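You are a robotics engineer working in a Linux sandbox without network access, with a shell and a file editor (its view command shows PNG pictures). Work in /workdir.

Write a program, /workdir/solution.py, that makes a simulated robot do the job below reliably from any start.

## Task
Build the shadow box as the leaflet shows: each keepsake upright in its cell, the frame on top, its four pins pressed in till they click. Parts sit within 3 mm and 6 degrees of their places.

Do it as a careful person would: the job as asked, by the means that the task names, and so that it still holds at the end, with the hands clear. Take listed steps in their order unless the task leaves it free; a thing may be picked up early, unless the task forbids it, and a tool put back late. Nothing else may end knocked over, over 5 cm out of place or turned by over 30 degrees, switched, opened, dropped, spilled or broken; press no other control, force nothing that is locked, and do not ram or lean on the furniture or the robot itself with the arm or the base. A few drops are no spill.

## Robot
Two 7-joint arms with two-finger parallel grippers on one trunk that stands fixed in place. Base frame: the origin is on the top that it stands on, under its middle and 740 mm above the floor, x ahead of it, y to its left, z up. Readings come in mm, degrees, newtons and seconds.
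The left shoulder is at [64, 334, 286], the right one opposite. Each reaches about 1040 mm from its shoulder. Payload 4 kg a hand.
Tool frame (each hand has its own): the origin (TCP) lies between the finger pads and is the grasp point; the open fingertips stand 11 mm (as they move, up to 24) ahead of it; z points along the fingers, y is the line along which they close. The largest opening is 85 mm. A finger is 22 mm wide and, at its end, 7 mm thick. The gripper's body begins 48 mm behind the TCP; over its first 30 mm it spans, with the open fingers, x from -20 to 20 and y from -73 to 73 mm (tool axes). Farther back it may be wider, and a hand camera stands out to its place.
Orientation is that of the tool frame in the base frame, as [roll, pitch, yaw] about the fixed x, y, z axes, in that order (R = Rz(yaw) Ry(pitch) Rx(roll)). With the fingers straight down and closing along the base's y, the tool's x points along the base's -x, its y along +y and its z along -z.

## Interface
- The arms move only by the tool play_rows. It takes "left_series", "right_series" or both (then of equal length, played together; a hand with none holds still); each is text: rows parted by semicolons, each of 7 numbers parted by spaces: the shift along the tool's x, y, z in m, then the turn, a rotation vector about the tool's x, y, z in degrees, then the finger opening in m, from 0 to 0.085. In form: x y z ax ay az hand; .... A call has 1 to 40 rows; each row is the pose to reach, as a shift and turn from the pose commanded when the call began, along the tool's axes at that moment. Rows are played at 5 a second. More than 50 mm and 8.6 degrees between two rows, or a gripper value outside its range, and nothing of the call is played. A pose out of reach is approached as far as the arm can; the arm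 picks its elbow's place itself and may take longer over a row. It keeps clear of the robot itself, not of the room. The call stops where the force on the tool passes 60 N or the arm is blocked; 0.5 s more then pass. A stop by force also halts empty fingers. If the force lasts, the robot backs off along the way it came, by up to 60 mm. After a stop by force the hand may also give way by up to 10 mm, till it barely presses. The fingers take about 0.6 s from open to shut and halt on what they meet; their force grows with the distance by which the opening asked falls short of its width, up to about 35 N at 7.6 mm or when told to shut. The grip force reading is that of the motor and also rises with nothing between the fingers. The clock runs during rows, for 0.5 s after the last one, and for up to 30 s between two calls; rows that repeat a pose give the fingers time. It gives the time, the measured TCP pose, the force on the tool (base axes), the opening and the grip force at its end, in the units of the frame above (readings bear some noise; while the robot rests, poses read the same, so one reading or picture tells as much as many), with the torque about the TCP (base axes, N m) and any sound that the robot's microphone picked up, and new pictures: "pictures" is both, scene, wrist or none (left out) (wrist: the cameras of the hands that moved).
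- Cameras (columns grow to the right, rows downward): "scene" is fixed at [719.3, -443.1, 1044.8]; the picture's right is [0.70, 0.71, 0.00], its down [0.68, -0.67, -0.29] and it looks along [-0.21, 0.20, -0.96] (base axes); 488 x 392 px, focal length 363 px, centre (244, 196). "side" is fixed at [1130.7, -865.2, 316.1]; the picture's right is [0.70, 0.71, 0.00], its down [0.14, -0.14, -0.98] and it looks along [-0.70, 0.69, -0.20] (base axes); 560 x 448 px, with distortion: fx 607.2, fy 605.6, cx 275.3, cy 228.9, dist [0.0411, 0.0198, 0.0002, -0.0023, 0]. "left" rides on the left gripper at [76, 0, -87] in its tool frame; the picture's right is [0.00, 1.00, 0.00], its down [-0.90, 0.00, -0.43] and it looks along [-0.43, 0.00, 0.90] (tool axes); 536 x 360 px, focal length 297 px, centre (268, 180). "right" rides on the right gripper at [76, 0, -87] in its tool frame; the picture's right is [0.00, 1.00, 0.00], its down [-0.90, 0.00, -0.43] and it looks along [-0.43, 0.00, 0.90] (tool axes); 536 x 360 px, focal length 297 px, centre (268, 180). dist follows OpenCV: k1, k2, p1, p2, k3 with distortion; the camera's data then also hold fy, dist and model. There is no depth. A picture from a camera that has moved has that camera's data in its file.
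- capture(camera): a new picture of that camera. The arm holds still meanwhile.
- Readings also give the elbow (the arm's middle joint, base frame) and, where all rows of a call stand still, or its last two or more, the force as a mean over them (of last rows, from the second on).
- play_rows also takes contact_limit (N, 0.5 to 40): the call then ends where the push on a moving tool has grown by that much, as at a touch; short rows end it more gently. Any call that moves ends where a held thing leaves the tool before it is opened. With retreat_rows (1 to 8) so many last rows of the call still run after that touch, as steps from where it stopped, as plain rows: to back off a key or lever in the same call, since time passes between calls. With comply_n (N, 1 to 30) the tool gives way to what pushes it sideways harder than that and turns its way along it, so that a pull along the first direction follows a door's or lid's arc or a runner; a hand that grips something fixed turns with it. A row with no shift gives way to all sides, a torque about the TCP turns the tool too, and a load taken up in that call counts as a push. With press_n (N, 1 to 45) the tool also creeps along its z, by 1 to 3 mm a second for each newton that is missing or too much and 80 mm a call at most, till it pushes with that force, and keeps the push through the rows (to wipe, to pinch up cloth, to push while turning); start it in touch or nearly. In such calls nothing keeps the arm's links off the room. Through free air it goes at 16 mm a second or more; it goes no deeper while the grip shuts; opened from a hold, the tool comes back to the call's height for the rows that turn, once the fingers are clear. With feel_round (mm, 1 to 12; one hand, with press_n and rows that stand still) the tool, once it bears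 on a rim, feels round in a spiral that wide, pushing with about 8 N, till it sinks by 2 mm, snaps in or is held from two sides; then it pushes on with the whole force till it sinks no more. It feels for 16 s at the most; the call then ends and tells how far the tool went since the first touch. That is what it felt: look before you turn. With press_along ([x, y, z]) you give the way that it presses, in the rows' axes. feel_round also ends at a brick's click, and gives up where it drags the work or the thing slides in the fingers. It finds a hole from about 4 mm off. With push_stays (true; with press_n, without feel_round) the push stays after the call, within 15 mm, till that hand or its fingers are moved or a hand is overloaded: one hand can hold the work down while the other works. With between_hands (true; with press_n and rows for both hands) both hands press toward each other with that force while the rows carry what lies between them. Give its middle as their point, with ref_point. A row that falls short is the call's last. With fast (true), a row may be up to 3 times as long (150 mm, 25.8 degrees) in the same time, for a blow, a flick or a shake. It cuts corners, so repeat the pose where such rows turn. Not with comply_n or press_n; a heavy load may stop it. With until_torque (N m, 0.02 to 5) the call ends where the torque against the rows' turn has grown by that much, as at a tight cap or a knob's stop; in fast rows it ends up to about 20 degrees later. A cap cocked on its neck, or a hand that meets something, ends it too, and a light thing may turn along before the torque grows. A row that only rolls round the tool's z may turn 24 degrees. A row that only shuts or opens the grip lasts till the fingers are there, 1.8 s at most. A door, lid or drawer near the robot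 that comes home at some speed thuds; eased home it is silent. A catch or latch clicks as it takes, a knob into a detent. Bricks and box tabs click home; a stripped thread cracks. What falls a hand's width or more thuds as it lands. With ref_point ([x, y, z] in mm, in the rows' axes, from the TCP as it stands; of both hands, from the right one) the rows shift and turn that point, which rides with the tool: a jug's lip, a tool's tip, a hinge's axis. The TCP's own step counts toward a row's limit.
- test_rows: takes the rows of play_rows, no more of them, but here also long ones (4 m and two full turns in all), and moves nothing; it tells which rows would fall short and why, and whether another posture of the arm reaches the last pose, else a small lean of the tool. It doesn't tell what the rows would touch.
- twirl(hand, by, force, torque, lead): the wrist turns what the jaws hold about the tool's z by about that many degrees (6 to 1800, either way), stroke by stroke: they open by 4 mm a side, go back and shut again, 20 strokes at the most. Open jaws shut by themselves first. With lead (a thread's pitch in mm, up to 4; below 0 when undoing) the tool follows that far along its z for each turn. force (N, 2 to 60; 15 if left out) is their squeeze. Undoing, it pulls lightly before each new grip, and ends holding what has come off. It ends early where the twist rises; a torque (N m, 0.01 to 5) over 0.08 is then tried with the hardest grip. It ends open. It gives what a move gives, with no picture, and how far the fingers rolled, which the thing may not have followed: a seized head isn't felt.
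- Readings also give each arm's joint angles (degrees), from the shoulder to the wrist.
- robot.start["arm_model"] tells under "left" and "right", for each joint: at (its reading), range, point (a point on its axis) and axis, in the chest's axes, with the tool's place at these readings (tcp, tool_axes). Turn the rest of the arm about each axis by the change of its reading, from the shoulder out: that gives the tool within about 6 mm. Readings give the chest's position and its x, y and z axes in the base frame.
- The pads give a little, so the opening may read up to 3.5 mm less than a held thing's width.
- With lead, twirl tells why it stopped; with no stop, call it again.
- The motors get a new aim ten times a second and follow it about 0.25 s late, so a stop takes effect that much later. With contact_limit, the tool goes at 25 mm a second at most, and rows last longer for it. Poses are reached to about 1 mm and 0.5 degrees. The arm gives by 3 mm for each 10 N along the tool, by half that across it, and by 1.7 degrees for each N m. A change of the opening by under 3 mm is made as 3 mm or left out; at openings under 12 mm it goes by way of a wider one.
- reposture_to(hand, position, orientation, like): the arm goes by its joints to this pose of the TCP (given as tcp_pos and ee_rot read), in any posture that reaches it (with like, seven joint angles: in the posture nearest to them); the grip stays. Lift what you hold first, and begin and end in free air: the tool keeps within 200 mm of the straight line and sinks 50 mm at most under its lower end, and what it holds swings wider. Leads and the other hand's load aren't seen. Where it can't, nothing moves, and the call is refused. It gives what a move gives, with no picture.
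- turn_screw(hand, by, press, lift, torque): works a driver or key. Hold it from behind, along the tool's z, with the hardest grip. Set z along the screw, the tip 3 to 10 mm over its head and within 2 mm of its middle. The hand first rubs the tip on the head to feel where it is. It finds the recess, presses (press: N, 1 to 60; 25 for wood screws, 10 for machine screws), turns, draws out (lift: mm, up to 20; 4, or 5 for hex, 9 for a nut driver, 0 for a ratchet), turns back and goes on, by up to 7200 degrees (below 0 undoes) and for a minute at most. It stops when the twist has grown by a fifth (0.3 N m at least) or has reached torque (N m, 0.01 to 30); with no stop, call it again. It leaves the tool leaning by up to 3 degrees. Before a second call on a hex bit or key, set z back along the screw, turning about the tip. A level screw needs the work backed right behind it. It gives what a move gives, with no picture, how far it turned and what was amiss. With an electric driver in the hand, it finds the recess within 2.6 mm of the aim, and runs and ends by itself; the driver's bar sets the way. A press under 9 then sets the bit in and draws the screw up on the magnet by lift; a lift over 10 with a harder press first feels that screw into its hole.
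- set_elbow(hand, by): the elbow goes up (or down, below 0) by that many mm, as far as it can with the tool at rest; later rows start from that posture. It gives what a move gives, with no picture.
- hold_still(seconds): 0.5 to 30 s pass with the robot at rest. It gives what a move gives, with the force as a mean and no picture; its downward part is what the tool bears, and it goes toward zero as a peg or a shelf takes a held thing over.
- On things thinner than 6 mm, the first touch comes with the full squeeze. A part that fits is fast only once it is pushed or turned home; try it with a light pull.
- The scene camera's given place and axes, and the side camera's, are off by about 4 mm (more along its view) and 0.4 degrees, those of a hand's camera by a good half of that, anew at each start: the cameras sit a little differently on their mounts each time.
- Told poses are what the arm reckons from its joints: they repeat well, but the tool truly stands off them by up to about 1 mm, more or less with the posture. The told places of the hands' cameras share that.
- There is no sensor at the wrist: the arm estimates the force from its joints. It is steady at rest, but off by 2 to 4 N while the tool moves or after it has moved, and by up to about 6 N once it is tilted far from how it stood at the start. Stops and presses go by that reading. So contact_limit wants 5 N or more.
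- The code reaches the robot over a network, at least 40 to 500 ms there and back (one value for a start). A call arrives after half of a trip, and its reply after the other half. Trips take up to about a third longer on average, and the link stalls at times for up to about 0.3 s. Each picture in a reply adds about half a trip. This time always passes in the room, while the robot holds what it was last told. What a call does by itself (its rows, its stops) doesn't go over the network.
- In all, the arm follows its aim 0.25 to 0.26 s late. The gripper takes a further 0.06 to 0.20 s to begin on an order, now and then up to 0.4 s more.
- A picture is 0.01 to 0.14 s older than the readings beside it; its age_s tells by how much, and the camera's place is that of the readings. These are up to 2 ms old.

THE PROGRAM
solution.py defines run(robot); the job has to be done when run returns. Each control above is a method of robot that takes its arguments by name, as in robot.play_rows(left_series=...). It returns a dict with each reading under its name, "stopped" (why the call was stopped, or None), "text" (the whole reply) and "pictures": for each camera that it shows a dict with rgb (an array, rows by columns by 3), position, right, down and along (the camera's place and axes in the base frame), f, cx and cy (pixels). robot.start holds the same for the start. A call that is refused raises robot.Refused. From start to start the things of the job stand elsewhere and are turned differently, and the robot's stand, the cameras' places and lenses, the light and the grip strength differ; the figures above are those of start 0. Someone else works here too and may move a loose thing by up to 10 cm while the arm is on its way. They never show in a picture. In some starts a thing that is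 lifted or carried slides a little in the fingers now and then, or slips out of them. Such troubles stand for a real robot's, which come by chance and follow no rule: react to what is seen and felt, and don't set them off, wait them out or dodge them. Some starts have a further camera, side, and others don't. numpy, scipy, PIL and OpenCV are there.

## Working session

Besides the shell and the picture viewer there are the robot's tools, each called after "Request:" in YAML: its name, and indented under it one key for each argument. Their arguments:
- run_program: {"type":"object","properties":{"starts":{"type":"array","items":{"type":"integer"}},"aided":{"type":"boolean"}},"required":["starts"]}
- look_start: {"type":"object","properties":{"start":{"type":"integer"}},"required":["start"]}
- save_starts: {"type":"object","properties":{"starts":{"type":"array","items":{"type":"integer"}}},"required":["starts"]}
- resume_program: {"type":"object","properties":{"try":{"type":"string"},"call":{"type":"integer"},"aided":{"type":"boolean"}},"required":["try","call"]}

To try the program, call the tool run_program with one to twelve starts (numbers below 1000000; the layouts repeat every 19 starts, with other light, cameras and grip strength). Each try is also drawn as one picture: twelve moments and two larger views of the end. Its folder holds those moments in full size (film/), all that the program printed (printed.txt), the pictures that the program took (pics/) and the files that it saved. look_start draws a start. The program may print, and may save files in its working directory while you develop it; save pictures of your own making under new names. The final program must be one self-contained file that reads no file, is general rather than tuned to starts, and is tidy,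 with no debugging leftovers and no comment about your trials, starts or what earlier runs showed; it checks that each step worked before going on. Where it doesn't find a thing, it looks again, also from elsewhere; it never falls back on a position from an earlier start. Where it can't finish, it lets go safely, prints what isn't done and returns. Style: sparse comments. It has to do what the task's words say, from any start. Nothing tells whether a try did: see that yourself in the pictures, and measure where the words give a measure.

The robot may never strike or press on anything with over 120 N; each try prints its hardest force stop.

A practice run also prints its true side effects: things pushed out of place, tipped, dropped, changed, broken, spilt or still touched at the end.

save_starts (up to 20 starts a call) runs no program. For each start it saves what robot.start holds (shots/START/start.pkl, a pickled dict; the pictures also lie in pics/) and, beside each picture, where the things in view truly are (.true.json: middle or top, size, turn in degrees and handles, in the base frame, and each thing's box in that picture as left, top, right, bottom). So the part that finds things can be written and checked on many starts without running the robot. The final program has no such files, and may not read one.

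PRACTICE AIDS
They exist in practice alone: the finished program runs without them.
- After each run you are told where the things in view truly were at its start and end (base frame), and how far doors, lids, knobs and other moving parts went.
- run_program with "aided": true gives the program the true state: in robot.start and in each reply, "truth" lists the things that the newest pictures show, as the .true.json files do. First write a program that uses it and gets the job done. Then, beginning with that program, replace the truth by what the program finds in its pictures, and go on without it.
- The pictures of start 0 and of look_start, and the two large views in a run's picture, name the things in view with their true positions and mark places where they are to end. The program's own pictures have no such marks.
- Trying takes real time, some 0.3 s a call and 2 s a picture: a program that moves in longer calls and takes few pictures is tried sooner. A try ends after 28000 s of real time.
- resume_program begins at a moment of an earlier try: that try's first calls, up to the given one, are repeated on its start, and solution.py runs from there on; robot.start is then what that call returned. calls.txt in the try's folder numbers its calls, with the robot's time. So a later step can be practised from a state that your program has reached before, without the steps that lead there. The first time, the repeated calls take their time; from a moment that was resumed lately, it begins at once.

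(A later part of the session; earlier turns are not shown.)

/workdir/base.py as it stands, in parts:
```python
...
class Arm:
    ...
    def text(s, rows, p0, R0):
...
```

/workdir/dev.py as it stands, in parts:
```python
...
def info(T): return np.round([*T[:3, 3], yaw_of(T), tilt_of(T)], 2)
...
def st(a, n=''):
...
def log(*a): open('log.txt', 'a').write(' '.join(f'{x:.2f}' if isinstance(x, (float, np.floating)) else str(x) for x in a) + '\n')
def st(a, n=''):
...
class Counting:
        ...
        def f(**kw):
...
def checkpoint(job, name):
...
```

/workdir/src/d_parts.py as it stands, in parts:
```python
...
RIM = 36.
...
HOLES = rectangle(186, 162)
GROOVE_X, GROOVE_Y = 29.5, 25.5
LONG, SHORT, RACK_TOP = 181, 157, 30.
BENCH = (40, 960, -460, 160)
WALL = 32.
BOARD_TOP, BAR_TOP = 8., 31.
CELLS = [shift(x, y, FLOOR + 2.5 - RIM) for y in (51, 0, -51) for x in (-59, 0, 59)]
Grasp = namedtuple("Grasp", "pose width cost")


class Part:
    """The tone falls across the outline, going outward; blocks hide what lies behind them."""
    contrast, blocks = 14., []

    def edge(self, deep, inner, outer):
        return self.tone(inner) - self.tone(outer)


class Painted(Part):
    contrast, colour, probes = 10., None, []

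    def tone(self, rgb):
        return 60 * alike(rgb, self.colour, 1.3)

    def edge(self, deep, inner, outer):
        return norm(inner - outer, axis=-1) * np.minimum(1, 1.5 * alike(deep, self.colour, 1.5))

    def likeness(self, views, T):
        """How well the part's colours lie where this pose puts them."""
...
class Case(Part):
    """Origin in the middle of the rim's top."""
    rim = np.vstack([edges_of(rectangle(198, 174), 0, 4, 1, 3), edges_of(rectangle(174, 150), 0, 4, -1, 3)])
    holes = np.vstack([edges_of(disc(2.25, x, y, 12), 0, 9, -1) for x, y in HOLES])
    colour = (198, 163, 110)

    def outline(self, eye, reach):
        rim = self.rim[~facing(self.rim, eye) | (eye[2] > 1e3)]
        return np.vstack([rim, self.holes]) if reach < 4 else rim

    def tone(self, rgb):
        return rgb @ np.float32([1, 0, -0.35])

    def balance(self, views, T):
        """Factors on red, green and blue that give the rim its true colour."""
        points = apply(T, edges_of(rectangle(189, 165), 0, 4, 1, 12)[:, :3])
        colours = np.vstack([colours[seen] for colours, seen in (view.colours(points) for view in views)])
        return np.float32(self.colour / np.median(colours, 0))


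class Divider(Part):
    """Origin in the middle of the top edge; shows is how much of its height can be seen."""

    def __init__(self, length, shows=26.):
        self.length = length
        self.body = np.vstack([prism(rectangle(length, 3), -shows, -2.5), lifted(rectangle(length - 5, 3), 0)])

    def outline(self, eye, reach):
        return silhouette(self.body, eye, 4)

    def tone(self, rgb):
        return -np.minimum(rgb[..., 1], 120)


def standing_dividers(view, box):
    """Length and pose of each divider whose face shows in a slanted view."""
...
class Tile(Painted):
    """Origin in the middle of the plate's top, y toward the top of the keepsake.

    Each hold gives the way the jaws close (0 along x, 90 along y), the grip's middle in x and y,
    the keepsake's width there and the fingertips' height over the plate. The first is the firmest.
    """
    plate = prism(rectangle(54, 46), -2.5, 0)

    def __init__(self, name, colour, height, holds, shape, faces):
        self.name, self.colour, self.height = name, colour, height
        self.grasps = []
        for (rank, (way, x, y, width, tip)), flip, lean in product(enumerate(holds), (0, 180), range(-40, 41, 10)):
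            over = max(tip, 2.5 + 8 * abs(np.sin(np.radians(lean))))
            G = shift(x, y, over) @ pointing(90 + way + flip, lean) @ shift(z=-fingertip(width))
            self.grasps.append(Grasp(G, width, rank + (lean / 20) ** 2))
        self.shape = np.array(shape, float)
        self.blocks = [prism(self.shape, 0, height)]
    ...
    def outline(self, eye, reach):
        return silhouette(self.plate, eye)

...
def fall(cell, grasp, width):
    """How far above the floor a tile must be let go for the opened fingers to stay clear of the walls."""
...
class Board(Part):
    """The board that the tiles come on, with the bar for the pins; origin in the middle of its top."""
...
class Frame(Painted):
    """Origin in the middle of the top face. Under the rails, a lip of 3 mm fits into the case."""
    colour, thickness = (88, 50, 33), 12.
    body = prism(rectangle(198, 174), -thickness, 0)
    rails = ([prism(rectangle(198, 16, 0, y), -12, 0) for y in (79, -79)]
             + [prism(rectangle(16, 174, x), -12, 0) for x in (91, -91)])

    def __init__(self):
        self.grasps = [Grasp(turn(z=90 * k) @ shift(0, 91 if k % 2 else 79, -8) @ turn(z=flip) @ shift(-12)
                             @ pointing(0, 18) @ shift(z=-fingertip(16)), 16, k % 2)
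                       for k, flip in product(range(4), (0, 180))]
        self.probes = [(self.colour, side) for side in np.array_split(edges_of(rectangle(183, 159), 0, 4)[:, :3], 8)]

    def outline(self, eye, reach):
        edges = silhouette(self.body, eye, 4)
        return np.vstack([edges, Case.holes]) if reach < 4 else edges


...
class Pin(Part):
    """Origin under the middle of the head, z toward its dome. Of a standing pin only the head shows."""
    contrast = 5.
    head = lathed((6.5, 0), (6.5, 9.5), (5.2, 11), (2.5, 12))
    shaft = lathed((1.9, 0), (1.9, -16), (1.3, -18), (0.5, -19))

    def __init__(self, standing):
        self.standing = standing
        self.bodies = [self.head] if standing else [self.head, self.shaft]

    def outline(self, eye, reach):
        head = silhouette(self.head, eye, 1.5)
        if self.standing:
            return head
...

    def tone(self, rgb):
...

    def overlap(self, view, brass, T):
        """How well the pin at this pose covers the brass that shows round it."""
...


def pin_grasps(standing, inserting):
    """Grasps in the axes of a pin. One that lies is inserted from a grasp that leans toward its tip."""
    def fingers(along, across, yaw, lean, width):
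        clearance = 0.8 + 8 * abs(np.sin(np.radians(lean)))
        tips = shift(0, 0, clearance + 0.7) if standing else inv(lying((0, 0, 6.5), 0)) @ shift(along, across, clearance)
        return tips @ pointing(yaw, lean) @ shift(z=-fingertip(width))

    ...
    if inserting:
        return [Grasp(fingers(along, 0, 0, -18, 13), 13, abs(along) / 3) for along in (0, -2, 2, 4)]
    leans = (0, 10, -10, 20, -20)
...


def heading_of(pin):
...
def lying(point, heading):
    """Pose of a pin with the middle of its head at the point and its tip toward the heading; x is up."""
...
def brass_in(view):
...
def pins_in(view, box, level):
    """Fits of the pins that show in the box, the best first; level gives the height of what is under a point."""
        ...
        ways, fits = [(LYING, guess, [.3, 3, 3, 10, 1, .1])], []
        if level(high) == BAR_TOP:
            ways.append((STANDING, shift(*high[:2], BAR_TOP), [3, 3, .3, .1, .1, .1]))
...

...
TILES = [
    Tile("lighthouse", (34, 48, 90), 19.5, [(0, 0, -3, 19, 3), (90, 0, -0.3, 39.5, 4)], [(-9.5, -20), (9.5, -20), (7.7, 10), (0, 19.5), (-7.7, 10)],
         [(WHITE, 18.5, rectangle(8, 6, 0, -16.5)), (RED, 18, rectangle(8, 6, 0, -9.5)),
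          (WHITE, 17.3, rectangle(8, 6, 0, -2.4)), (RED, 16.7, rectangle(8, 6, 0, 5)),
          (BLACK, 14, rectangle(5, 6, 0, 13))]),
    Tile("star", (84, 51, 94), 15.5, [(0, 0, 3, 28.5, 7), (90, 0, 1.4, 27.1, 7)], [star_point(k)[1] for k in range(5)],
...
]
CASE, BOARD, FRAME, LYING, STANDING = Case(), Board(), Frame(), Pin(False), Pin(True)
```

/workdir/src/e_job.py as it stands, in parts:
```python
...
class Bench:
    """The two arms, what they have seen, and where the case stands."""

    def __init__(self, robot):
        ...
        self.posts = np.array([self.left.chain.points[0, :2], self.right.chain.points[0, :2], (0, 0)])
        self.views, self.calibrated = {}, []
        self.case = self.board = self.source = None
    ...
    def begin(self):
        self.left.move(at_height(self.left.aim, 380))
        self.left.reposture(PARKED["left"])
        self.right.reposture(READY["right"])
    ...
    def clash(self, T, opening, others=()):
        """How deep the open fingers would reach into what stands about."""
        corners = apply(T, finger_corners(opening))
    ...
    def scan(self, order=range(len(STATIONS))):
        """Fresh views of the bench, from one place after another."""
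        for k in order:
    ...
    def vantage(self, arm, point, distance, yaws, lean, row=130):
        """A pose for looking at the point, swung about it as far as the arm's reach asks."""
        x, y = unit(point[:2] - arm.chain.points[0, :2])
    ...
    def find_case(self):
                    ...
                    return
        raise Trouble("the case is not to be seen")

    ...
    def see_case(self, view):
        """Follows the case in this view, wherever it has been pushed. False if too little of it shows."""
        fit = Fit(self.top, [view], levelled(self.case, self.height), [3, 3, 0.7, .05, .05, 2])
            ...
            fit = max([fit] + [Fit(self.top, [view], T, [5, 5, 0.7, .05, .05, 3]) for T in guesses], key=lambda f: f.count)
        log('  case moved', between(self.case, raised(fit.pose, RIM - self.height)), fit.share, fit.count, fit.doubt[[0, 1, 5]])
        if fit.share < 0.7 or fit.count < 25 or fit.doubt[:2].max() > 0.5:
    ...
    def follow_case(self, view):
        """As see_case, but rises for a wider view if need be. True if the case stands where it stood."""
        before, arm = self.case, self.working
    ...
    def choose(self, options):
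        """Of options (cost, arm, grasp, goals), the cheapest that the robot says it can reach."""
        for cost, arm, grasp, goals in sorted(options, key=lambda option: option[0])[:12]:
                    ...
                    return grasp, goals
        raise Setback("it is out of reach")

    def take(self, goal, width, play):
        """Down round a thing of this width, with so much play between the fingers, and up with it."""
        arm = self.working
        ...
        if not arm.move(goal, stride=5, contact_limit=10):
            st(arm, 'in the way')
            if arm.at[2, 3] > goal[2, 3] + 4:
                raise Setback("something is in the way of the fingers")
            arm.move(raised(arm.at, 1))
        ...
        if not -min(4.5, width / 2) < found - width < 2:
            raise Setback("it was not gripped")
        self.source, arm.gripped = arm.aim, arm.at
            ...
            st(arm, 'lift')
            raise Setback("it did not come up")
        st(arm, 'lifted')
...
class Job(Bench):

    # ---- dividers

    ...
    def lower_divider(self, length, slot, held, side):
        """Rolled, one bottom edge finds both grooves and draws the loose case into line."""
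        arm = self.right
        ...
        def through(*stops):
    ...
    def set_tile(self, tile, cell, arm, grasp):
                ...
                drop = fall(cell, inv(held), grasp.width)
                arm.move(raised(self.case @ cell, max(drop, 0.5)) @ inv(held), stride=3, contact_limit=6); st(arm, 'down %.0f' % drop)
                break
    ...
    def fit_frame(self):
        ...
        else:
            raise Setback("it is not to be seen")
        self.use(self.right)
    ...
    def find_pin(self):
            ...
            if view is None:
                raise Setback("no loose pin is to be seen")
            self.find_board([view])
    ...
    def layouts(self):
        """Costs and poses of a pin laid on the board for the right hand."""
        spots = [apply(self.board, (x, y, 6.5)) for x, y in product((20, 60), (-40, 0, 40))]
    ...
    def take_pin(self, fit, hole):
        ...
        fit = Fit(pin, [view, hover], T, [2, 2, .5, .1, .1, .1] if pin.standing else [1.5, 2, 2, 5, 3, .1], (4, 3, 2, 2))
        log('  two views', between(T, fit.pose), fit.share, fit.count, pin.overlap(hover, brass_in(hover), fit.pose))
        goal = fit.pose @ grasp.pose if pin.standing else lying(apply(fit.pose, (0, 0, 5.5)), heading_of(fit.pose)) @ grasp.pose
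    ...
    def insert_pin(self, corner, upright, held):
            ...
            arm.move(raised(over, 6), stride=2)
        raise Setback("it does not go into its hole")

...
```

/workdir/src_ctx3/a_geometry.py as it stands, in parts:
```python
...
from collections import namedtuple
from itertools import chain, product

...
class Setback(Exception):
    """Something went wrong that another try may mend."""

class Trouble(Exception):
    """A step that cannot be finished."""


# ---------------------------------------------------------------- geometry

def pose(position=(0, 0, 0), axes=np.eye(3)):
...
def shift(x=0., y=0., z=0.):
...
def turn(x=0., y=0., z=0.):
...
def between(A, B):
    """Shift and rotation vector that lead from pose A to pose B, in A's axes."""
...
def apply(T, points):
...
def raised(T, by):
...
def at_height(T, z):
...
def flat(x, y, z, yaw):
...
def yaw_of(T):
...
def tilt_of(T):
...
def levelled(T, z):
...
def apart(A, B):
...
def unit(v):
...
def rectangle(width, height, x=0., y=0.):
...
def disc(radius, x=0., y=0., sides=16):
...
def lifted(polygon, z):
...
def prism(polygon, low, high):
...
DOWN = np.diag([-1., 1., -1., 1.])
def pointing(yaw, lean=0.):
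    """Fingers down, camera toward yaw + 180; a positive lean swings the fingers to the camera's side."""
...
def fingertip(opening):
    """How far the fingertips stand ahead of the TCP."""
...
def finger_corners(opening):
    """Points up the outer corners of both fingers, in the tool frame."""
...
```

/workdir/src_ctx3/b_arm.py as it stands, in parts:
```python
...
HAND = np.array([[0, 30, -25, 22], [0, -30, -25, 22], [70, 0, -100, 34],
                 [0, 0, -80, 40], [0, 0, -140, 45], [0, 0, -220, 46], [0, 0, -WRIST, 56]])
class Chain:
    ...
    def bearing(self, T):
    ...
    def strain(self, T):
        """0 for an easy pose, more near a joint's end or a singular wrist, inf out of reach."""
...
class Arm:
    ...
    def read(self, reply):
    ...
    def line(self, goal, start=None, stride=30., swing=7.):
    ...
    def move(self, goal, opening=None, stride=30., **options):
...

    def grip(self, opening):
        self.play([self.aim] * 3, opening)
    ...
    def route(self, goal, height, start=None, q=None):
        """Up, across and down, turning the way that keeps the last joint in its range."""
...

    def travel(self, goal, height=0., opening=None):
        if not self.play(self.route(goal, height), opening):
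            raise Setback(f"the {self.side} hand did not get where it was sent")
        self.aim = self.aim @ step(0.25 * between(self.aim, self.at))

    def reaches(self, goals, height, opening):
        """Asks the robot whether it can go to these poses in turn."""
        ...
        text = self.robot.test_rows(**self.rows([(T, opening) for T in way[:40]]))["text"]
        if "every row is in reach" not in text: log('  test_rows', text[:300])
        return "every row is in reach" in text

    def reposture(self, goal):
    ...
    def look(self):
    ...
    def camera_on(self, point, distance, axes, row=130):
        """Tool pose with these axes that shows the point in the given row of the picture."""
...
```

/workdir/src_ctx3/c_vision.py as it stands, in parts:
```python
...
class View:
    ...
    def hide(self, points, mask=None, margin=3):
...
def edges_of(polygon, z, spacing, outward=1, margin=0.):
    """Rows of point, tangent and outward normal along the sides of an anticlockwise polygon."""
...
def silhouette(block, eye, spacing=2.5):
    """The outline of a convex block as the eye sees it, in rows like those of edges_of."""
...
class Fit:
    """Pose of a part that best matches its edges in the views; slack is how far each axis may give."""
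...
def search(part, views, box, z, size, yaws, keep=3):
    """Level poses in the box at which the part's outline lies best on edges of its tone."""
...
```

```bash
cd /workdir && rm -rf src_ctx4 && cp -r src src_ctx4 && python3 - <<'E'
import re
def sub(path, old, new, n=1):
    s=open(path).read()
    assert s.count(old)>=1, (path, old)
    open(path,'w').write(s.replace(old,new) if n==0 else s.replace(old,new,n))
A,B,C,D=['src/'+x for x in ('a_geometry.py','b_arm.py','c_vision.py','d_parts.py')]
sub(A,'''

class Trouble(Exception):
    """A step that cannot be finished."""
''','')
sub(A,'from itertools import chain, product','from functools import partial\nfrom itertools import chain, product')
sub(B,'''    def travel(self, goal, height=0., opening=None):
        if not self.play(self.route(goal, height), opening):
            raise Setback(f"the {self.side} hand did not get where it was sent")
''','''    def travel(self, goal, height=0., opening=None, exactly=True):
        if not self.play(self.route(goal, height), opening) and (exactly or self.reply["stopped"]):
            raise Setback(self.reply["stopped"] or f"the {self.side} hand did not get where it was sent")
''')
sub(B,'''        if "every row is in reach" not in text: log('  test_rows', text[:300])
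''','''        log('  test_rows', text[:200]) if "every row is in reach" not in text else None
''')
sub(B,'''    def grip(self, opening):''','''    def through(self, goals, stride, swing, **options):
        way = []
        for goal in goals:
            way += self.line(goal, way[-1] if way else None, stride, swing)
        return self.play(way, **options)

    def grip(self, opening):''')
sub(D,'''    """The tone falls across the outline, going outward; blocks hide what lies behind them."""
    contrast, blocks = 14., []

    def edge(self, deep, inner, outer):
        return self.tone(inner) - self.tone(outer)
''','''    """The tone falls across the outline, going outward; blocks hide what lies behind them.

    Between the fingers, the pose may be off by about give, or as far as one of the slides.
    """
    contrast, blocks, give, slides = 14., [], None, []

    def edge(self, deep, inner, outer):
        return self.tone(inner) - self.tone(outer)

    def in_hand(self, view, held):
        fit = Fit(self, [view], view.tool @ held, self.give)
        for slide in self.slides if fit.share < 0.75 else ():
            other = Fit(self, [view], view.tool @ slide @ held, self.give)
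            fit = other if other.count > 1.15 * fit.count else fit
        return fit
''')
sub(D,'''Grasp = namedtuple("Grasp", "pose width cost")
''','''SLIDES = [shift(x, 0, 18 + z) @ turn(y=a) @ shift(z=-18) for x, z, a in product((0, -5, 5), (0, 5), (0, -12, 12))]
Grasp = namedtuple("Grasp", "pose width cost")
''')
sub(D,'''    holes = np.vstack([edges_of(disc(2.25, x, y, 12), 0, 9, -1) for x, y in HOLES])
''','''    holes = np.vstack([edges_of(disc(2.25, x, y, 12), 0, 9, -1) for x, y in HOLES])
''')
sub(D,'''    def __init__(self, length, shows=26.):
        self.length = length
        self.body = np.vstack([prism(rectangle(length, 3), -shows, -2.5), lifted(rectangle(length - 5, 3), 0)])

    def outline(self, eye, reach):
        return silhouette(self.body, eye, 4)
''','''    def __init__(self, length, shows=26.):
        self.bodies = [np.vstack([prism(rectangle(length, 3), -shows, -2.5), lifted(rectangle(length - 5, 3), 0)])]

    def outline(self, eye, reach):
        return silhouette(self.bodies[0], eye, 4)
''')
sub(D,'''how much of its height can be seen."""
''','''how much of its height can be seen."""
    give = [3, .7, .1, .1, .05, .4]
''')
sub(D,'''    plate = prism(rectangle(54, 46), -2.5, 0)

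''','''    bodies = [prism(rectangle(54, 46), -2.5, 0)]
    give, slides = [2, 2, 1.5, 3, 3, 3], SLIDES

''')
sub(D,'return silhouette(self.plate, eye)','return silhouette(self.bodies[0], eye)')
sub(D,'''    colour, thickness = (88, 50, 33), 12.
    body = prism(rectangle(198, 174), -thickness, 0)
    rails = ([prism(rectangle(198, 16, 0, y), -12, 0) for y in (79, -79)]
             + [prism(rectangle(16, 174, x), -12, 0) for x in (91, -91)])
''','''    colour, give = (88, 50, 33), [2, 2, 1, 2, 2, 1]
    rails = [(0, 79, 198, 16), (0, -79, 198, 16), (91, 0, 16, 174), (-91, 0, 16, 174)]
    bodies = [prism(rectangle(width, height, x, y), -12, 0) for x, y, width, height in rails]
    holes = np.vstack([edges_of(disc(2.65, x, y, 12), 0, 9, -1) for x, y in HOLES])
''')
sub(D,'''        edges = silhouette(self.body, eye, 4)
        return np.vstack([edges, Case.holes]) if reach < 4 else edges
''','''        edges = silhouette(np.vstack(self.bodies), eye, 4)
        return np.vstack([edges, self.holes]) if reach < 4 else edges

    def match(self, view, guess, slack):
        fit = Fit(self, [view], guess, slack)
        fit.score = fit.share * self.likeness([view], fit.pose) * min(1, fit.count / 80)
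        return fit

    def spot(self, view, box, levels):
        guesses = [T for z in levels for T in search(self, [view], box, z, 3., range(0, 180, 2))]
        return max((self.match(view, T, [6, 6, 3, 1, 1, 4]) for T in guesses), key=lambda f: f.score)


class Hole(Painted):
    """One of the frame's holes."""
    colour = Frame.colour

    def outline(self, eye, reach):
        return edges_of(disc(2.65), 0, 9, -1)
''')
sub(D,'''    contrast = 5.
''','''    contrast, give, slides = 5., [1, .4, .5, 1, 2, .1], SLIDES
''')
sub(D,'''        clearance = 0.8 + 8 * abs(np.sin(np.radians(lean)))
        tips = shift(0, 0, clearance + 0.7)''','''        clearance = 0.4 + 8 * abs(np.sin(np.radians(lean)))
        tips = shift(0, 0, clearance + 1.1)''')
sub(D,'fingers(along, 0, 0, -18, 13)','fingers(along, 0, 0, -15, 13)')
sub(D,'if level(high) == BAR_TOP:','if abs(level(high) - BAR_TOP) < 1:')
sub(D,'CASE, BOARD, FRAME, LYING, STANDING = Case(), Board(), Frame(), Pin(False), Pin(True)','CASE, BOARD, FRAME, HOLE, LYING, STANDING = Case(), Board(), Frame(), Hole(), Pin(False), Pin(True)')
E
cat > src/e_bench.py <<'E'


# ---------------------------------------------------------------- the bench

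PARKED = {"left": shift(330, 300, 380) @ pointing(180), "right": shift(230, -680, 350) @ pointing(110)}
READY = {"left": shift(330, -80, 330) @ pointing(120), "right": shift(330, -180, 330) @ pointing(180, 20)}
STATIONS = [("right", READY["right"], 85), ("right", READY["right"], 0),
            ("right", shift(560, -180, 330) @ pointing(180, 20), 85),
            ("right", shift(750, -180, 330) @ pointing(180, 20), 85),
            ("left", shift(260, -60, 310) @ pointing(90, 20), 85),
            ("left", shift(260, 100, 330) @ pointing(90, 20), 85)]
CARRY = 92.
Box = namedtuple("Box", "top x y")


def around(T, by):
    return T[0, 3] - by, T[0, 3] + by, T[1, 3] - by, T[1, 3] + by


def covers(box, point):
    return (np.abs(apply(inv(box.top), point)[:2]) < (box.x, box.y)).all()


class Bench:
    """The two arms, what they have seen, and where the case stands."""

    def __init__(self, robot):
        self.robot = robot
        self.left, self.right = Arm(robot, "left"), Arm(robot, "right")
        self.working = self.right
        self.posts = np.array([self.left.chain.points[0, :2], self.right.chain.points[0, :2], (0, 0)])
        self.views, self.calibrated = {}, []
        self.case = self.board = self.source = None
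        self.top, self.height = CASE, RIM
        self.pinned, self.loose = [], []

    def use(self, arm):
        """Only one arm is over the bench at a time, and it works with its elbow up."""
        if arm is not self.working:
            self.working.travel(READY[self.working.side], CARRY + 60)
            self.working.travel(PARKED[self.working.side])
            self.working = arm
            arm.travel(READY[arm.side])
        if abs(arm.q[2]) > 45 or arm.q[1] < 0:
            log('  reposture', arm.side, arm.q)
            arm.travel(READY[arm.side], CARRY + 60, exactly=False)
            arm.reposture(READY[arm.side])

    # ---- room to move

    def boxes(self):
        """The board, its bar, the case and the frame's rails: the middle of the top, half length and half width."""
        rails = [Box(at_height(self.case, self.height) @ shift(x, y), width / 2, height / 2)
                 for x, y, width, height in (FRAME.rails if self.top is FRAME else ())]
        return [Box(self.board, 125, 142), Box(self.board @ shift(0, 122.5, BAR_TOP - BOARD_TOP), 100, 12),
                Box(self.case, 99, 87)] + rails

    def level(self, point):
        return max([0] + [box.top[2, 3] for box in self.boxes() if covers(box, point)])

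    def clash(self, T, opening, others=()):
        """How deep the open fingers would reach into what stands about."""
        corners = apply(T, finger_corners(opening))
        depth = 0.
        for top, x, y in chain(self.boxes(), others):
            p = apply(inv(top), corners)
            depth = max(depth, np.min([x + 1 - np.abs(p[:, 0]), y + 1 - np.abs(p[:, 1]), -p[:, 2]], 0).max())
        return depth

    def effort(self, arm, T):
        """Strain, and nearness of the hand to the robot's posts, the bench, the leaflet and the pins that are in."""
        centres, radii = apply(T, HAND[:, :3]), HAND[:, 3]
        gaps = norm(centres[:, None, :2] - self.posts, axis=2) - radii[:, None] - 52
        gap = (gaps + np.maximum(centres[:, 2:] - 380, 0)).min()
        low = 50 - (centres[:, 2] - radii)[2:].min()
        back = (centres[:, 1] + radii - 0.5 * centres[:, 2])[centres[:, 0] + radii > 240].max(initial=0)
        heads = min([30] + [(norm(centres - apply(self.case, (*HOLES[k], 20)), axis=1) - radii)[3:].min() for k in self.pinned])
        if gap < 0 or low > 25:
            return np.inf
        return arm.chain.strain(T) + max(0, 30 - gap) / 10 + max(0, low) / 4 + back / 25 + (30 - heads) / 6

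    def choose(self, options):
        """Of options (cost, arm, grasp, goals), the cheapest that the robot says it can reach."""
        for cost, arm, grasp, goals in sorted(options, key=lambda option: option[0])[:12]:
            if cost < np.inf:
                self.use(arm)
                if arm.reaches(goals, CARRY, grasp.width + 8):
                    log('  plan', arm.side, cost, grasp.cost, grasp.width)
                    return grasp, goals
        raise Setback("it is out of reach")

    # ---- looking

    def scan(self, order=range(len(STATIONS))):
        """Fresh views of the bench, from one place after another."""
        for k in order:
            side, station, opening = STATIONS[k]
            arm = getattr(self, side)
            self.use(arm)
            arm.travel(station, CARRY + 60, exactly=False)
            arm.grip(opening)
            self.views[k] = arm.look()
            if k == 0 and self.board is not None:
                self.find_board([self.views[k]])
            yield self.views[k]

    def vantage(self, arm, point, distance, yaws, lean, row):
        """A pose for looking at the point, swung about it as far as the arm's reach asks."""
        x, y = unit(point[:2] - arm.chain.points[0, :2])
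        best, least = None, np.inf
        for swing in (0, -8, 8, -16, 16, -24, 24, -32, 32):
            for yaw in yaws if abs(swing) / 10 < least else ():
                T = arm.camera_on(point, distance, turn(-y * swing, x * swing) @ pointing(yaw, lean), row)
                cost = self.effort(arm, T) + abs(swing) / 10 + norm(between(arm.aim, T)[3:]) / 200
                if cost < least:
                    best, least = T, cost
        if best is None:
            raise Setback("its place cannot be looked at")
        return best

    def look_at(self, point, distance, yaws=range(0, 360, 30), lean=20, row=130, opening=85):
        arm = self.working
        arm.travel(self.vantage(arm, point, distance, yaws, lean, row), CARRY, opening, exactly=False)
        return arm.look()

    def mask(self, view, point):
        """Hides the bar and the case in a view of the point, unless it lies on them."""
        for box in self.boxes()[1:3]:
            if not covers(box, point):
                view.hide(apply(box.top, prism(rectangle(2 * box.x, 2 * box.y), 10 - box.top[2, 3], 0)), margin=1)

    def find_case(self):
        for _ in self.scan():
            if len(self.views) >= 4:
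                views = list(self.views.values())
                fits = [Fit(CASE, views, guess, [9, 9, 1, .05, .05, 4])
                        for guess in search(CASE, views, BENCH, RIM, 3., range(-45, 135, 2), 5)]
                best = max(fits, key=lambda f: f.count)
                log('case', info(best.pose), best.share)
                if best.share > 0.4:
                    self.case = levelled(best.pose, RIM)
                    return
        raise Setback("it is not to be seen")

    def find_board(self, views):
        guesses = search(BOARD, views, BENCH, BOARD_TOP, 3., range(-44, 45, 2))
        best = max((Fit(BOARD, views, guess, [9, 9, .1, .05, .05, 4]) for guess in guesses), key=lambda f: f.count)
        log('board', info(best.pose), best.share, best.count)
        if best.share > 0.5 or self.board is None:
            self.board = levelled(best.pose, BOARD_TOP)

    def calibrate(self, arm):
        self.use(arm)
        ahead = 180 + arm.chain.bearing(self.case @ DOWN)
        self.follow_case(self.look_at(self.case[:3, 3], 260, [ahead], 15, 140))
        views = [self.look_at(self.case[:3, 3], distance, [ahead + yaw], lean, 140)
                 for yaw, lean, distance in ((0, 10, 240), (80, 0, 220), (-80, 0, 220), (20, -15, 200))]
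        case = levelled(calibrate(arm, CASE, views, levelled(self.case, RIM)), RIM)
        fits = [Fit(CASE, [view], case, [2, 2, 1, .05, .05, 1], (4, 2)) for view in views]
        log('calibrated', info(case), between(np.eye(4), arm.correction), [(round(float(f.share), 2), round(apart(f.pose, case), 2)) for f in fits])
        if any(fit.share < 0.6 or apart(fit.pose, case) > 1.5 for fit in fits):
            arm.correction = np.eye(4)
            raise Setback("the views of the case do not agree")
        self.case, arm.gain = case, arm.gain * CASE.balance(views, case)

    def see_case(self, view):
        """Follows the case in this view, wherever it has been pushed. False if too little of it shows."""
        for k in self.pinned:
            view.hide(apply(self.case, prism(disc(8, *HOLES[k]), 10, 36)))
        fit = Fit(self.top, [view], levelled(self.case, self.height), [3, 3, 0.7, .05, .05, 2])
        if fit.share < 0.8:
            yaws = yaw_of(self.case) + np.arange(-44, 45, 2)
            guesses = search(self.top, [view], around(self.case, 240), self.height, 2., yaws, 3)
            for guess in guesses:
                other = Fit(self.top, [view], guess, [5, 5, 0.7, .05, .05, 3])
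                fit = other if other.count > 1.15 * fit.count else fit
        log('  case moved', between(self.case, raised(fit.pose, RIM - self.height))[[0, 1, 2, 5]], fit.share, fit.count, fit.doubt[[0, 1, 5]])
        if fit.share < 0.7 or fit.count < 25 or fit.doubt[:2].max() > 0.5:
            return False
        self.case = raised(fit.pose, RIM - self.height)
        return True

    def follow_case(self, view):
        """As see_case, but rises for a wider view if need be. True if the case stands where it stood."""
        before, arm = self.case, self.working
        if self.see_case(view):
            return norm(between(before, self.case)) < 4
        for distance, swing in ((250, 0), (330, 0), (400, 0), (330, 50), (330, -50)):
            yaw = yaw_of(view.tool @ DOWN) + swing
            if self.see_case(self.look_at(self.case[:3, 3], distance, [yaw, yaw - 60, yaw + 60], 10, 110, None)):
                return False
        raise Setback("the case is not to be seen")

    # ---- handling

    def take(self, goal, width, play):
        """Down round a thing of this width, with so much play between the fingers, and up with it."""
        arm = self.working
        arm.move(raised(goal, 22), width + play, stride=6)
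        if not arm.move(goal, stride=5, contact_limit=10):
            st(arm, 'in the way')
            if arm.at[2, 3] > goal[2, 3] + 4:
                raise Setback("something is in the way of the fingers")
            arm.move(raised(arm.at, 0.5))
        found = arm.grip(width - 9)
        st(arm, 'gripped')
        if not -min(4.5, width / 2) < found - width < 2:
            raise Setback("it was not gripped")
        self.source, gripped = arm.aim, arm.at
        if not arm.move(raised(arm.aim, 16), stride=4):
            raise Setback(arm.reply["stopped"] or "it did not come up")
        return gripped

    def hover(self, place, held=np.eye(4), part=None, check=None):
        """Brings a held part to a place in the case's axes, sees both at once, and tells its pose in the hand."""
        arm = self.working
        for _ in range(5):
            goal = self.case @ place @ inv(held)
            arm.travel(goal, CARRY if apart(goal, arm.aim) > 70 else 0)
            view = arm.look()
            if part:
                fit = part.in_hand(view, held)
                log('  in hand', between(view.tool @ held, fit.pose), fit.share, fit.count, arm.width)
                if fit.share < 0.5:
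                    raise Setback("it does not sit in the fingers as it should")
                held = inv(view.tool) @ fit.pose
                for body in part.bodies:
                    view.hide(apply(fit.pose, body))
            if (check and check(view)) or self.follow_case(view):
                return held
        raise Setback("the case does not stay in sight")

    def release(self, opening):
        arm = self.working
        arm.grip(opening)
        self.source = None
        arm.move(at_height(arm.aim, max(arm.aim[2, 3] + 25, 80)), stride=6)

    def recover(self):
        """Puts back what is still held, clears the hand and forgets where the loose things were."""
        arm = self.working
        st(arm, 'recover')
        self.views, self.loose = {}, []
        if self.source is not None and arm.width > arm.opening + 1.5:
            if apart(arm.aim, self.source) > 5:
                arm.travel(raised(self.source, 16), CARRY, exactly=False)
            arm.move(self.source, stride=2, contact_limit=6)
        self.release(max(arm.width + 5, arm.opening))

    def rest(self):
        self.working.travel(READY[self.working.side], CARRY + 60, exactly=False)
E
cat > src/f_job.py <<'E'


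# ---------------------------------------------------------------- the job

class Job(Bench):

    def __init__(self, robot):
        super().__init__(robot)
        self.rack = None
        self.pressed, self.false = 0, []

    def steps(self):
        return [("finding the case", self.begin),
                ("setting up the left camera", partial(self.calibrate, self.left)),
                ("setting up the right camera", partial(self.calibrate, self.right)),
                ("finding the kit", self.survey),
                *(("a long divider", partial(self.fit_divider, LONG, shift(0, y))) for y in (GROOVE_Y, -GROOVE_Y)),
                *(("a short divider", partial(self.fit_divider, SHORT, shift(x) @ turn(z=90))) for x in (GROOVE_X, -GROOVE_X)),
                *(("the " + tile.name, partial(self.fit_tile, tile, cell)) for tile, cell in zip(TILES, CELLS)),
                ("the frame", self.fit_frame),
                *(("a pin", self.fit_pin) for _ in HOLES)]

    def begin(self):
        self.left.move(at_height(self.left.aim, 380))
        self.left.reposture(PARKED["left"])
        self.right.reposture(READY["right"])
        self.working = self.right
        self.find_case()

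    def survey(self):
        list(self.scan([k for k in range(4) if k not in self.views]))
        self.find_board([self.views[0], self.views[1]])
        strips = search(Divider(140, 18), [self.views[2], self.views[3]], BENCH, RACK_TOP, 2., range(-90, 90, 3), 4)
        self.rack = np.median([T[:3, 3] for T in strips], 0) - [0, 0, 10]
        log('rack', self.rack)

    # ---- dividers

    def find_divider(self, length):
        for yaw, distance in ((270, 220), (90, 220), (270, 320), (90, 320)):
            view = self.look_at(self.rack, distance, [yaw], -3, 150)
            self.mask(view, self.rack)
            found = standing_dividers(view, around(shift(*self.rack), distance / 2))
            log('dividers', [(n, info(T)) for n, T in found])
            for n, T in found:
                if n == length:
                    return T
        raise Setback("it is not to be seen")

    def fit_divider(self, length, slot):
        arm, part = self.right, Divider(length)
        self.use(arm)
        standing = self.find_divider(length)
        grasp = shift(length / 2 - 75, 0, -11) @ pointing(180, 20) @ shift(z=-fingertip(3))
        standing = min((standing @ turn(z=a) for a in (0, 180)), key=lambda T: self.effort(arm, T @ grasp))
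        arm.travel(raised(standing @ grasp, 30), CARRY, 18)
        fit = Fit(Divider(length, 18), [arm.look()], standing, [1, 2, .1, .1, .1, 1])
        log('  seen', between(standing, fit.pose), fit.share, fit.count)
        if fit.share < 0.5:
            raise Setback("it is no longer where it was")
        self.take(fit.pose @ grasp, 3, 15)
        arm.move(raised(arm.aim, 14), stride=6)
        slot = min((slot @ turn(z=a) for a in (0, 180)), key=lambda S: self.effort(arm, self.case @ S @ grasp))
        held = inv(grasp)
        for attempt in range(6):
            held = self.square_up(held, pose(slot[:3, 3] * 3.16, slot[:3, :3]))
            held = self.hover(slot @ shift(-5, 7, 32), held, part)
            if self.lower_divider(self.case @ slot, held, (-1) ** attempt):
                return self.release(16)
            arm.move(at_height(arm.aim, CARRY), stride=4)
        raise Setback("it does not go into its grooves")

    def square_up(self, held, wall):
        """Presses the divider flat on a wall of the case, as it may have slid or turned in the fingers."""
        arm = self.working
        self.hover(wall @ shift(z=26 + 18), held)
        if arm.move(self.case @ wall @ shift(z=26 - 12) @ inv(held), stride=3, contact_limit=12):
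            raise Setback("it does not come down on the case")
        st(arm, 'on wall %.1f' % ((arm.at @ held)[2, 3] - RIM - 26))
        pressed = raised(arm.aim, -4)
        arm.play([pressed @ shift(z=18) @ turn(y=a) @ shift(z=-18) for a in (0, 2.4, 2.4, -2, -2, 1.5, 1.5, -1, -1, .5, 0, 0)])
        st(arm, 'rocked %.1f' % ((arm.at @ held)[2, 3] - RIM - 26))
        arm.play([raised(arm.at, -0.7)] * 2)
        st(arm, 'eased %.1f' % ((arm.at @ held)[2, 3] - RIM - 26))
        held = inv(arm.at) @ levelled(arm.at @ held, RIM + 26)
        arm.move(raised(arm.aim, 7), stride=4)
        return held

    def lower_divider(self, slot, held, side):
        """Rolled, one bottom edge finds both grooves and draws the loose case into line."""
        arm = self.working

        def tool(across, height, roll):
            return slot @ shift(0, side * across, height) @ turn(-side * roll) @ shift(0, -side * 1.5, 26) @ inv(held)

        arm.move(tool(-0.3, 2, 14))
        arm.through([tool(0.3, -1.5, 14), tool(3, -2.2, 14), tool(3, -2.6, 7), tool(2.6, -3.6, 0)], 0.8, 1.5)
        st(arm, 'entered')
        if arm.at[2, 3] - arm.aim[2, 3] > 1.8:
            return False
        arm.through([tool(1.9, -6, 0)], 0.8, 1.5)
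        arm.move(tool(1.9, -31.5, 0), stride=2, contact_limit=8)
        st(arm, 'down %.1f' % ((arm.at @ held)[2, 3] - WALL))
        return (arm.at @ held)[2, 3] < WALL + 1.5

    # ---- tiles

    def locate(self, tile):
        known = [self.views[k] for k in (0, 1, 2) if k in self.views]
        for views, levels in chain([(known, [9])] if known else [], (([view], [9, 36]) for view in self.scan())):
            fit = max((tile.spot(view, BENCH, levels, 2., [5, 5, 1, 1, 1, 8]) for view in views), key=lambda f: f.score)
            log('  located', info(fit.pose), fit.score)
            if fit.score > 0.25:
                return fit.pose
        raise Setback("it is not to be seen")

    def entry(self, cell, toward, height, tilt):
        """The tile over its cell, dipped and shifted toward the cell's outer corner; in the case's axes."""
        x, y = np.where(cell[:2, 3] < 0, -1, 1)
        return at_height(cell, WALL - RIM + 2.5 + height) @ shift(x * toward, y * toward) @ turn(-y * tilt, x * tilt)

    def plan_tile(self, tile, T, cell):
        """The grasp, by either arm, that takes the tile and sets it in its cell with the least effort."""
        options = []
        for arm, grasp in product((self.right, self.left), tile.grasps):
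            goals = [P @ grasp.pose for P in (T, self.case @ self.entry(cell, 0, 14, 7), self.case @ cell)]
            cost = grasp.cost + 0.5 * (arm is self.left) + 0.3 * (arm is not self.working) + self.effort(arm, goals[0])
            if cost < np.inf:
                cost += self.clash(goals[0], grasp.width + 8) + fall(cell, grasp.pose, grasp.width) / 10
                options.append((cost + max(self.effort(arm, goal) for goal in goals[1:]), arm, grasp, goals))
        return self.choose(options)[0]

    def take_tile(self, tile, T, cell):
        for _ in range(5):
            grasp = self.plan_tile(tile, T, cell)
            arm, over = self.working, raised(T @ grasp.pose, 35)
            arm.travel(over, CARRY if apart(over, arm.aim) > 30 else 0, 70)
            view, slack = arm.look(), [3, 3, 4, 8, 8, 6]
            self.mask(view, T[:3, 3])
            fit = tile.match([view], T, slack)
            if fit.score < 0.6:
                other = tile.spot(view, around(T, 70), [T[2, 3] - 5, T[2, 3] + 3], 1., slack)
                fit = max(fit, other, key=lambda f: f.score)
            log('  seen', info(fit.pose), fit.score, fit.likeness, fit.share)
            if fit.score < 0.25:
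                raise Setback("it is no longer where it was")
            if tile.name == "spool" and abs(between(T, fit.pose)[5]) > 90:
                fit.pose = fit.pose @ turn(z=180)
            change, T = between(T, fit.pose), fit.pose
            if norm(change[:3]) < 5 and norm(change[3:]) < 5:
                play = next((play for play in (12, 8) if self.clash(T @ grasp.pose, grasp.width + play) == 0), 5)
                self.take(T @ grasp.pose, grasp.width, play)
                return grasp
        raise Setback("its place cannot be made out")

    def set_tile(self, tile, cell, grasp):
        arm, held = self.working, inv(grasp.pose)
        for _ in range(5):
            held = self.hover(self.entry(cell, -2, 17, 7), held, tile)
            stops = [self.case @ self.entry(cell, *stop) @ inv(held)
                     for stop in ((-2, 11, 7), (-2, 3, 7), (0.8, 2.5, 7), (0.8, -5, 0), (0, -7, 0))]
            arm.move(stops[0], stride=3)
            entered = arm.through(stops[1:], 1.5, 2, contact_limit=6)
            st(arm, 'entered')
            if entered:
                drop = max(fall(cell, inv(held), grasp.width), 0.5)
                arm.move(raised(self.case @ cell, min(drop, 16.5)) @ inv(held), stride=3, contact_limit=6)
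                st(arm, 'down %.0f' % drop)
                return self.release(grasp.width + 4)
            arm.move(raised(arm.aim, 14), stride=3)
        raise Setback("it does not go into its cell")

    def seated(self, tile, cell):
        view = self.look_at((self.case @ cell)[:3, 3], 170)
        self.see_case(view)
        fit = Fit(tile, [view], self.case @ cell, [1, 1, .3, .3, .3, 1.5], (3, 2))
        log('  seated', between(self.case @ cell, fit.pose)[[0, 1, 5]], fit.share, tile.likeness([view], fit.pose), tile.likeness([view], fit.pose @ turn(z=180)))
        return tile.likeness([view], fit.pose) > 0.45

    def fit_tile(self, tile, cell):
        T = self.locate(tile)
        if norm(between(self.case @ cell, T)) < 6 and self.seated(tile, cell):
            return
        self.set_tile(tile, cell, self.take_tile(tile, T, cell))
        if not self.seated(tile, cell):
            raise Setback("it does not lie in its cell")

    # ---- frame

    def find_frame(self):
        for view in self.scan((3, 2, 0, 4)):
            fit = FRAME.spot(view, BENCH, (27, 49, 15))
            log('frame', info(fit.pose), fit.score)
            if fit.score > 0.4:
                self.use(self.right)
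                view = self.look_at(fit.pose[:3, 3], 230, lean=15, row=140)
                fit = FRAME.match(view, fit.pose, [4, 4, 3, 2, 2, 3])
                log('frame', info(fit.pose), fit.score)
                if fit.score > 0.4:
                    return view, fit.pose
        raise Setback("it is not to be seen")

    def take_frame(self):
        """Takes the frame by one rail; tells the grasp and the frame's seat in the case's axes."""
        view, T = self.find_frame()
        arm, options = self.right, []
        for grasp, a in product(FRAME.grasps, (0, 180)):
            goals = [T @ grasp.pose, self.case @ flat(0, 0, 12, a) @ grasp.pose]
            cost = grasp.cost + sum(self.effort(arm, goal) for goal in goals) + self.clash(goals[0], 27)
            options.append((cost + norm(between(*goals)[3:]) / 90, arm, grasp, goals))
        grasp, goals = self.choose(options)
        arm.travel(raised(goals[0], 25), CARRY, 85)
        close = arm.look()
        if Fit(FRAME, [close], T, [1, 1, .5, .2, .2, .5]).share < 0.5:
            raise Setback("it is no longer where it was")
        self.take(Fit(FRAME, [close, view], T, [2, 2, 1, .5, .5, 2]).pose @ grasp.pose, grasp.width, 11)
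        return grasp, inv(self.case) @ goals[1] @ inv(grasp.pose)

    def fit_frame(self):
        """Tilted a little, one corner of the lip finds its corner of the case first."""
        grasp, seat = self.take_frame()
        arm = self.working
        rail, ahead = np.round(grasp.pose[:2, 3] / 90), np.round(grasp.pose[:2, 0])
        held = self.hover(seat @ shift(*(35 * ahead - 24 * rail), 20), inv(grasp.pose), FRAME)
        x, y = rail + ahead
        corner = shift(86 * x, 74 * y, -15)
        stops = [self.case @ seat @ shift(x * toward, y * toward, height) @ corner @ turn(-y * tilt, x * tilt) @ inv(held @ corner)
                 for toward, height, tilt in ((-2.5, 14, 1.5), (-2.5, 6, 1.5), (-2.5, 1.2, 1.5), (1.5, 1.2, 1.5), (0.5, 0.5, 0), (0, -0.5, 0))]
        arm.through(stops[:2], 6, 2)
        arm.through(stops[2:], 0.8, 0.4)
        st(arm, 'down')
        self.release(grasp.width + 11)
        view = self.look_at(self.case[:3, 3], 230, lean=15, row=140)
        fit = FRAME.match(view, self.case @ shift(z=12), [3, 3, 2, 1.5, 1.5, 2])
        heights = apply(fit.pose, lifted(HOLES, 0))[:, 2]
        log('  frame on', between(self.case, fit.pose), fit.score, heights)
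        if fit.score < 0.4 or heights.max() > RIM + 13.5 or apart(fit.pose, self.case) > 8:
            raise Setback("it does not sit in the case")
        self.top, self.height, self.case = FRAME, heights.mean(), levelled(fit.pose, RIM)

    # ---- pins

    def pin_views(self):
        """The glass comes last, as brass keepsakes show through it."""
        for view in self.scan((0, 1, 4, 5, 2, 3)):
            view.hide(apply(self.case, prism(rectangle(200, 176), -RIM, 25)))
            yield view
        self.use(self.right)
        view = self.look_at(self.case[:3, 3], 200, lean=15, row=140)
        self.see_case(view)
        yield view

    def find_pin(self):
        """A loose pin as seen from close by, and that view."""
        views = self.pin_views()
        while True:
            while not self.loose:
                view = next(views, None)
                if view is None:
                    self.false = []
                    raise Setback("no loose pin is to be seen")
                self.loose = [fit for fit in pins_in(view, BENCH, self.level) if all(apart(fit.pose, T) > 12 for T in self.false)]
                log('pins', [(f.part.standing, *f.pose[:3, 3].round().tolist(), round(heading_of(f.pose)), round(float(f.score), 2)) for f in self.loose])
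            fit = self.loose.pop(0)
            self.false.append(fit.pose)
            self.plan_pin(fit)
            close, view = self.look_at_pin(fit)
            if close:
                self.false.pop()
                return close, view

    def look_at_pin(self, fit):
        view = self.look_at(apply(fit.pose, (0, 0, 2)), 125)
        found = pins_in(view, around(fit.pose, 30), self.level)
        log('  close', [(f.part.standing, *f.pose[:3, 3].round(1).tolist(), round(heading_of(f.pose)), round(float(f.score), 2)) for f in found])
        return min((f for f in found if f.score > 0.55), key=lambda f: apart(f.pose, fit.pose), default=None), view

    def plan_pin(self, fit):
        """A grasp that brings the pin to a free hole, or one that lays it out for such a grasp."""
        T, standing = fit.pose, fit.part.standing
        others = [Box(levelled(other.pose, other.pose[2, 3] + 12), 10, 10) for other in self.loose if apart(other.pose, T) > 8]
        holes = [(0, self.case @ flat(*HOLES[k], 22, a)) for k in range(4) if k not in self.pinned for a in range(0, 360, 20)]
        options = []
        for inserting in (True,) if standing else (True, False):
            takes, ends = [], holes if inserting else self.layouts()
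            for arm, grasp in product((self.right, self.left), pin_grasps(standing, inserting)):
                if arm is self.right or standing or not inserting:
                    cost = grasp.cost + (arm is self.left) + 3 * self.clash(T @ grasp.pose, grasp.width + 4, others)
                    takes.append((cost + self.effort(arm, T @ grasp.pose), arm, grasp))
            for cost, arm, grasp in sorted(takes, key=lambda take: take[0])[:6]:
                if cost < np.inf:
                    costs = [cost + extra + self.effort(arm, P @ grasp.pose) + self.outward(P @ grasp.pose) * inserting for extra, P in ends]
                    options += [(costs[k], arm, grasp, [T @ grasp.pose, ends[k][1] @ grasp.pose]) for k in np.argsort(costs)[:2]]
        return self.choose(options)

    def outward(self, T):
        """From 0, where the hand's camera faces the case's middle, to 1."""
        facing = apply(T, (0, 0, 20)) - apply(T, (76, 0, -87))
        return (1 - unit(facing[:2]) @ unit((self.case - T)[:2, 3])) / 2

    def layouts(self):
        """Costs and poses of a pin laid on the board for the right hand."""
        spots = [apply(self.board, (x, y, 6.5)) for x, y in product((20, 60), (-40, 0, 40))]
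        spot = max(spots, key=lambda p: min([60] + [norm(p - fit.pose[:3, 3]) for fit in self.loose]) + p[0] / 10)
        grasp = pin_grasps(False, True)[0].pose
        return [(4 + self.effort(self.right, P @ grasp), P) for P in (lying(spot, a) for a in range(0, 360, 30))]

    def take_pin(self, fit, view):
        """Tells the pin's pose in the hand and where it is to go."""
        grasp, goals = self.plan_pin(fit)
        arm, pin = self.working, fit.part
        arm.travel(raised(goals[0], 30), CARRY, 60)
        close = arm.look()
        slack = [2, 2, .5, .1, .1, .1] if pin.standing else [1.5, 2, 2, 5, 3, .1]
        T = Fit(pin, [view, close] if view.arm is arm else [close], fit.pose, slack, (6, 3, 2, 2)).pose
        log('  two views', between(fit.pose, T), pin.overlap(close, brass_in(close), T))
        if pin.overlap(close, brass_in(close), T) < 0.45:
            raise Setback("it is no longer where it was")
        resting = at_height(T, BAR_TOP) if pin.standing else lying(apply(T, (0, 0, 5.5)), heading_of(T))
        return inv(self.take(resting @ grasp.pose, grasp.width, 5)) @ T, goals[1] @ inv(grasp.pose)

    def see_hole(self, k, view):
        hole = at_height(self.case, self.height) @ shift(*HOLES[k])
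        fit = Fit(HOLE, [view], hole, [2, 2, .01, .01, .01, .01], (6, 3, 2))
        log('  hole', between(hole, fit.pose)[:2], fit.share, fit.count)
        if fit.share < 0.7 or fit.count < 8 or apart(fit.pose, hole) > 3:
            return False
        self.case = shift(*(fit.pose - hole)[:2, 3]) @ self.case
        return True

    def insert_pin(self, held, end):
        arm, end = self.working, inv(self.case) @ end
        k = norm(HOLES - end[:2, 3], axis=1).argmin()
        square = turn(z=-np.degrees(np.arctan2(held[1, 0], held[1, 1])))
        held, touching = held @ square, flat(*HOLES[k], self.height - RIM + 19, yaw_of(end)) @ square
        for _ in range(4):
            held = self.hover(raised(touching, 12), held, LYING, partial(self.see_hole, k))
            goal = self.case @ touching @ inv(held)
            arm.move(raised(goal, 2), stride=3)
            arm.move(raised(goal, -10), stride=1.5, contact_limit=12)
            st(arm, 'in %.1f' % (goal[2, 3] - arm.at[2, 3]))
            if arm.at[2, 3] < goal[2, 3] - 5:
                self.pinned.append(k)
                return self.release(22)
            arm.move(raised(goal, 8), stride=3)
        raise Setback("it does not go into its hole")

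    def press_pin(self, k):
        """Shut fingers press the head down, harder step by step, till it clicks."""
        arm = self.working
        ways = [shift(*HOLES[k], self.height - RIM + 12) @ pointing(yaw) @ shift(z=-fingertip(0)) for yaw in range(0, 360, 20)]
        home = min(ways, key=lambda T: self.effort(arm, self.case @ T) + 2 * self.outward(self.case @ T)
                   + norm(between(arm.aim, self.case @ T)[3:]) / 200)
        arm.move(at_height(arm.aim, max(arm.aim[2, 3], 120)), 0)
        self.hover(raised(home, 36))
        home = self.case @ home
        arm.move(raised(home, 16), stride=6)
        for depth in range(8, 24, 3):
            arm.play(arm.line(raised(home, -depth), stride=2) + [raised(home, -depth)] * 2)
            left, clicked = arm.at[2, 3] - home[2, 3], "snap" in arm.reply["text"]
            st(arm, 'pressed %.1f' % left)
            if clicked or left < 0.5 or arm.force[2] > 48 or arm.reply["stopped"]:
                break
        arm.move(raised(home, 30), stride=4)
        if left < -4 and not clicked:
            self.pinned.remove(k)
            raise Setback("it is not in its hole")
        if left >= 0.5 and not clicked:
            raise Setback("it does not click")

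    def fit_pin(self):
        for _ in range(3):
            if len(self.pinned) > self.pressed:
                self.press_pin(self.pinned[-1])
                self.pressed += 1
                return
            fit, view = self.find_pin()
            held, end = self.take_pin(fit, view)
            if tilt_of(end) < 45:
                self.insert_pin(held, end)
            else:
                self.lay_pin(held, end)
                fit.pose = end
                self.loose.insert(0, fit)
        raise Setback("it cannot be brought to a hole")

    def lay_pin(self, held, end):
        arm = self.working
        arm.travel(raised(end @ inv(held), 12), CARRY)
        arm.move(end @ inv(held), stride=2, contact_limit=6)
        st(arm, 'laid')
        self.release(arm.width + 8)


def succeeds(robot, name, task):
    try:
        task()
        return True
    except (Setback, robot.Refused) as setback:
        print(f"{name}: {setback}")
        log('SETBACK', name, setback)
        return False


def run(robot):
    job = Job(robot)
    steps = job.steps()
    failures = 0
    while steps and failures < 5:
        log('STEP', steps[0][0], job.working.reply['time'])
        if succeeds(robot, *steps[0]):
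            steps, failures = steps[1:], 0
            checkpoint(job, len(steps))
        else:
            failures += 1
            succeeds(robot, "clearing the hand", job.recover)
    succeeds(robot, "raising the hand", job.rest)
    print("Not done: " + ", ".join(name for name, _ in steps) if steps else "The shadow box is built.")
E
rm src/e_job.py
```

```text
(no output)
```

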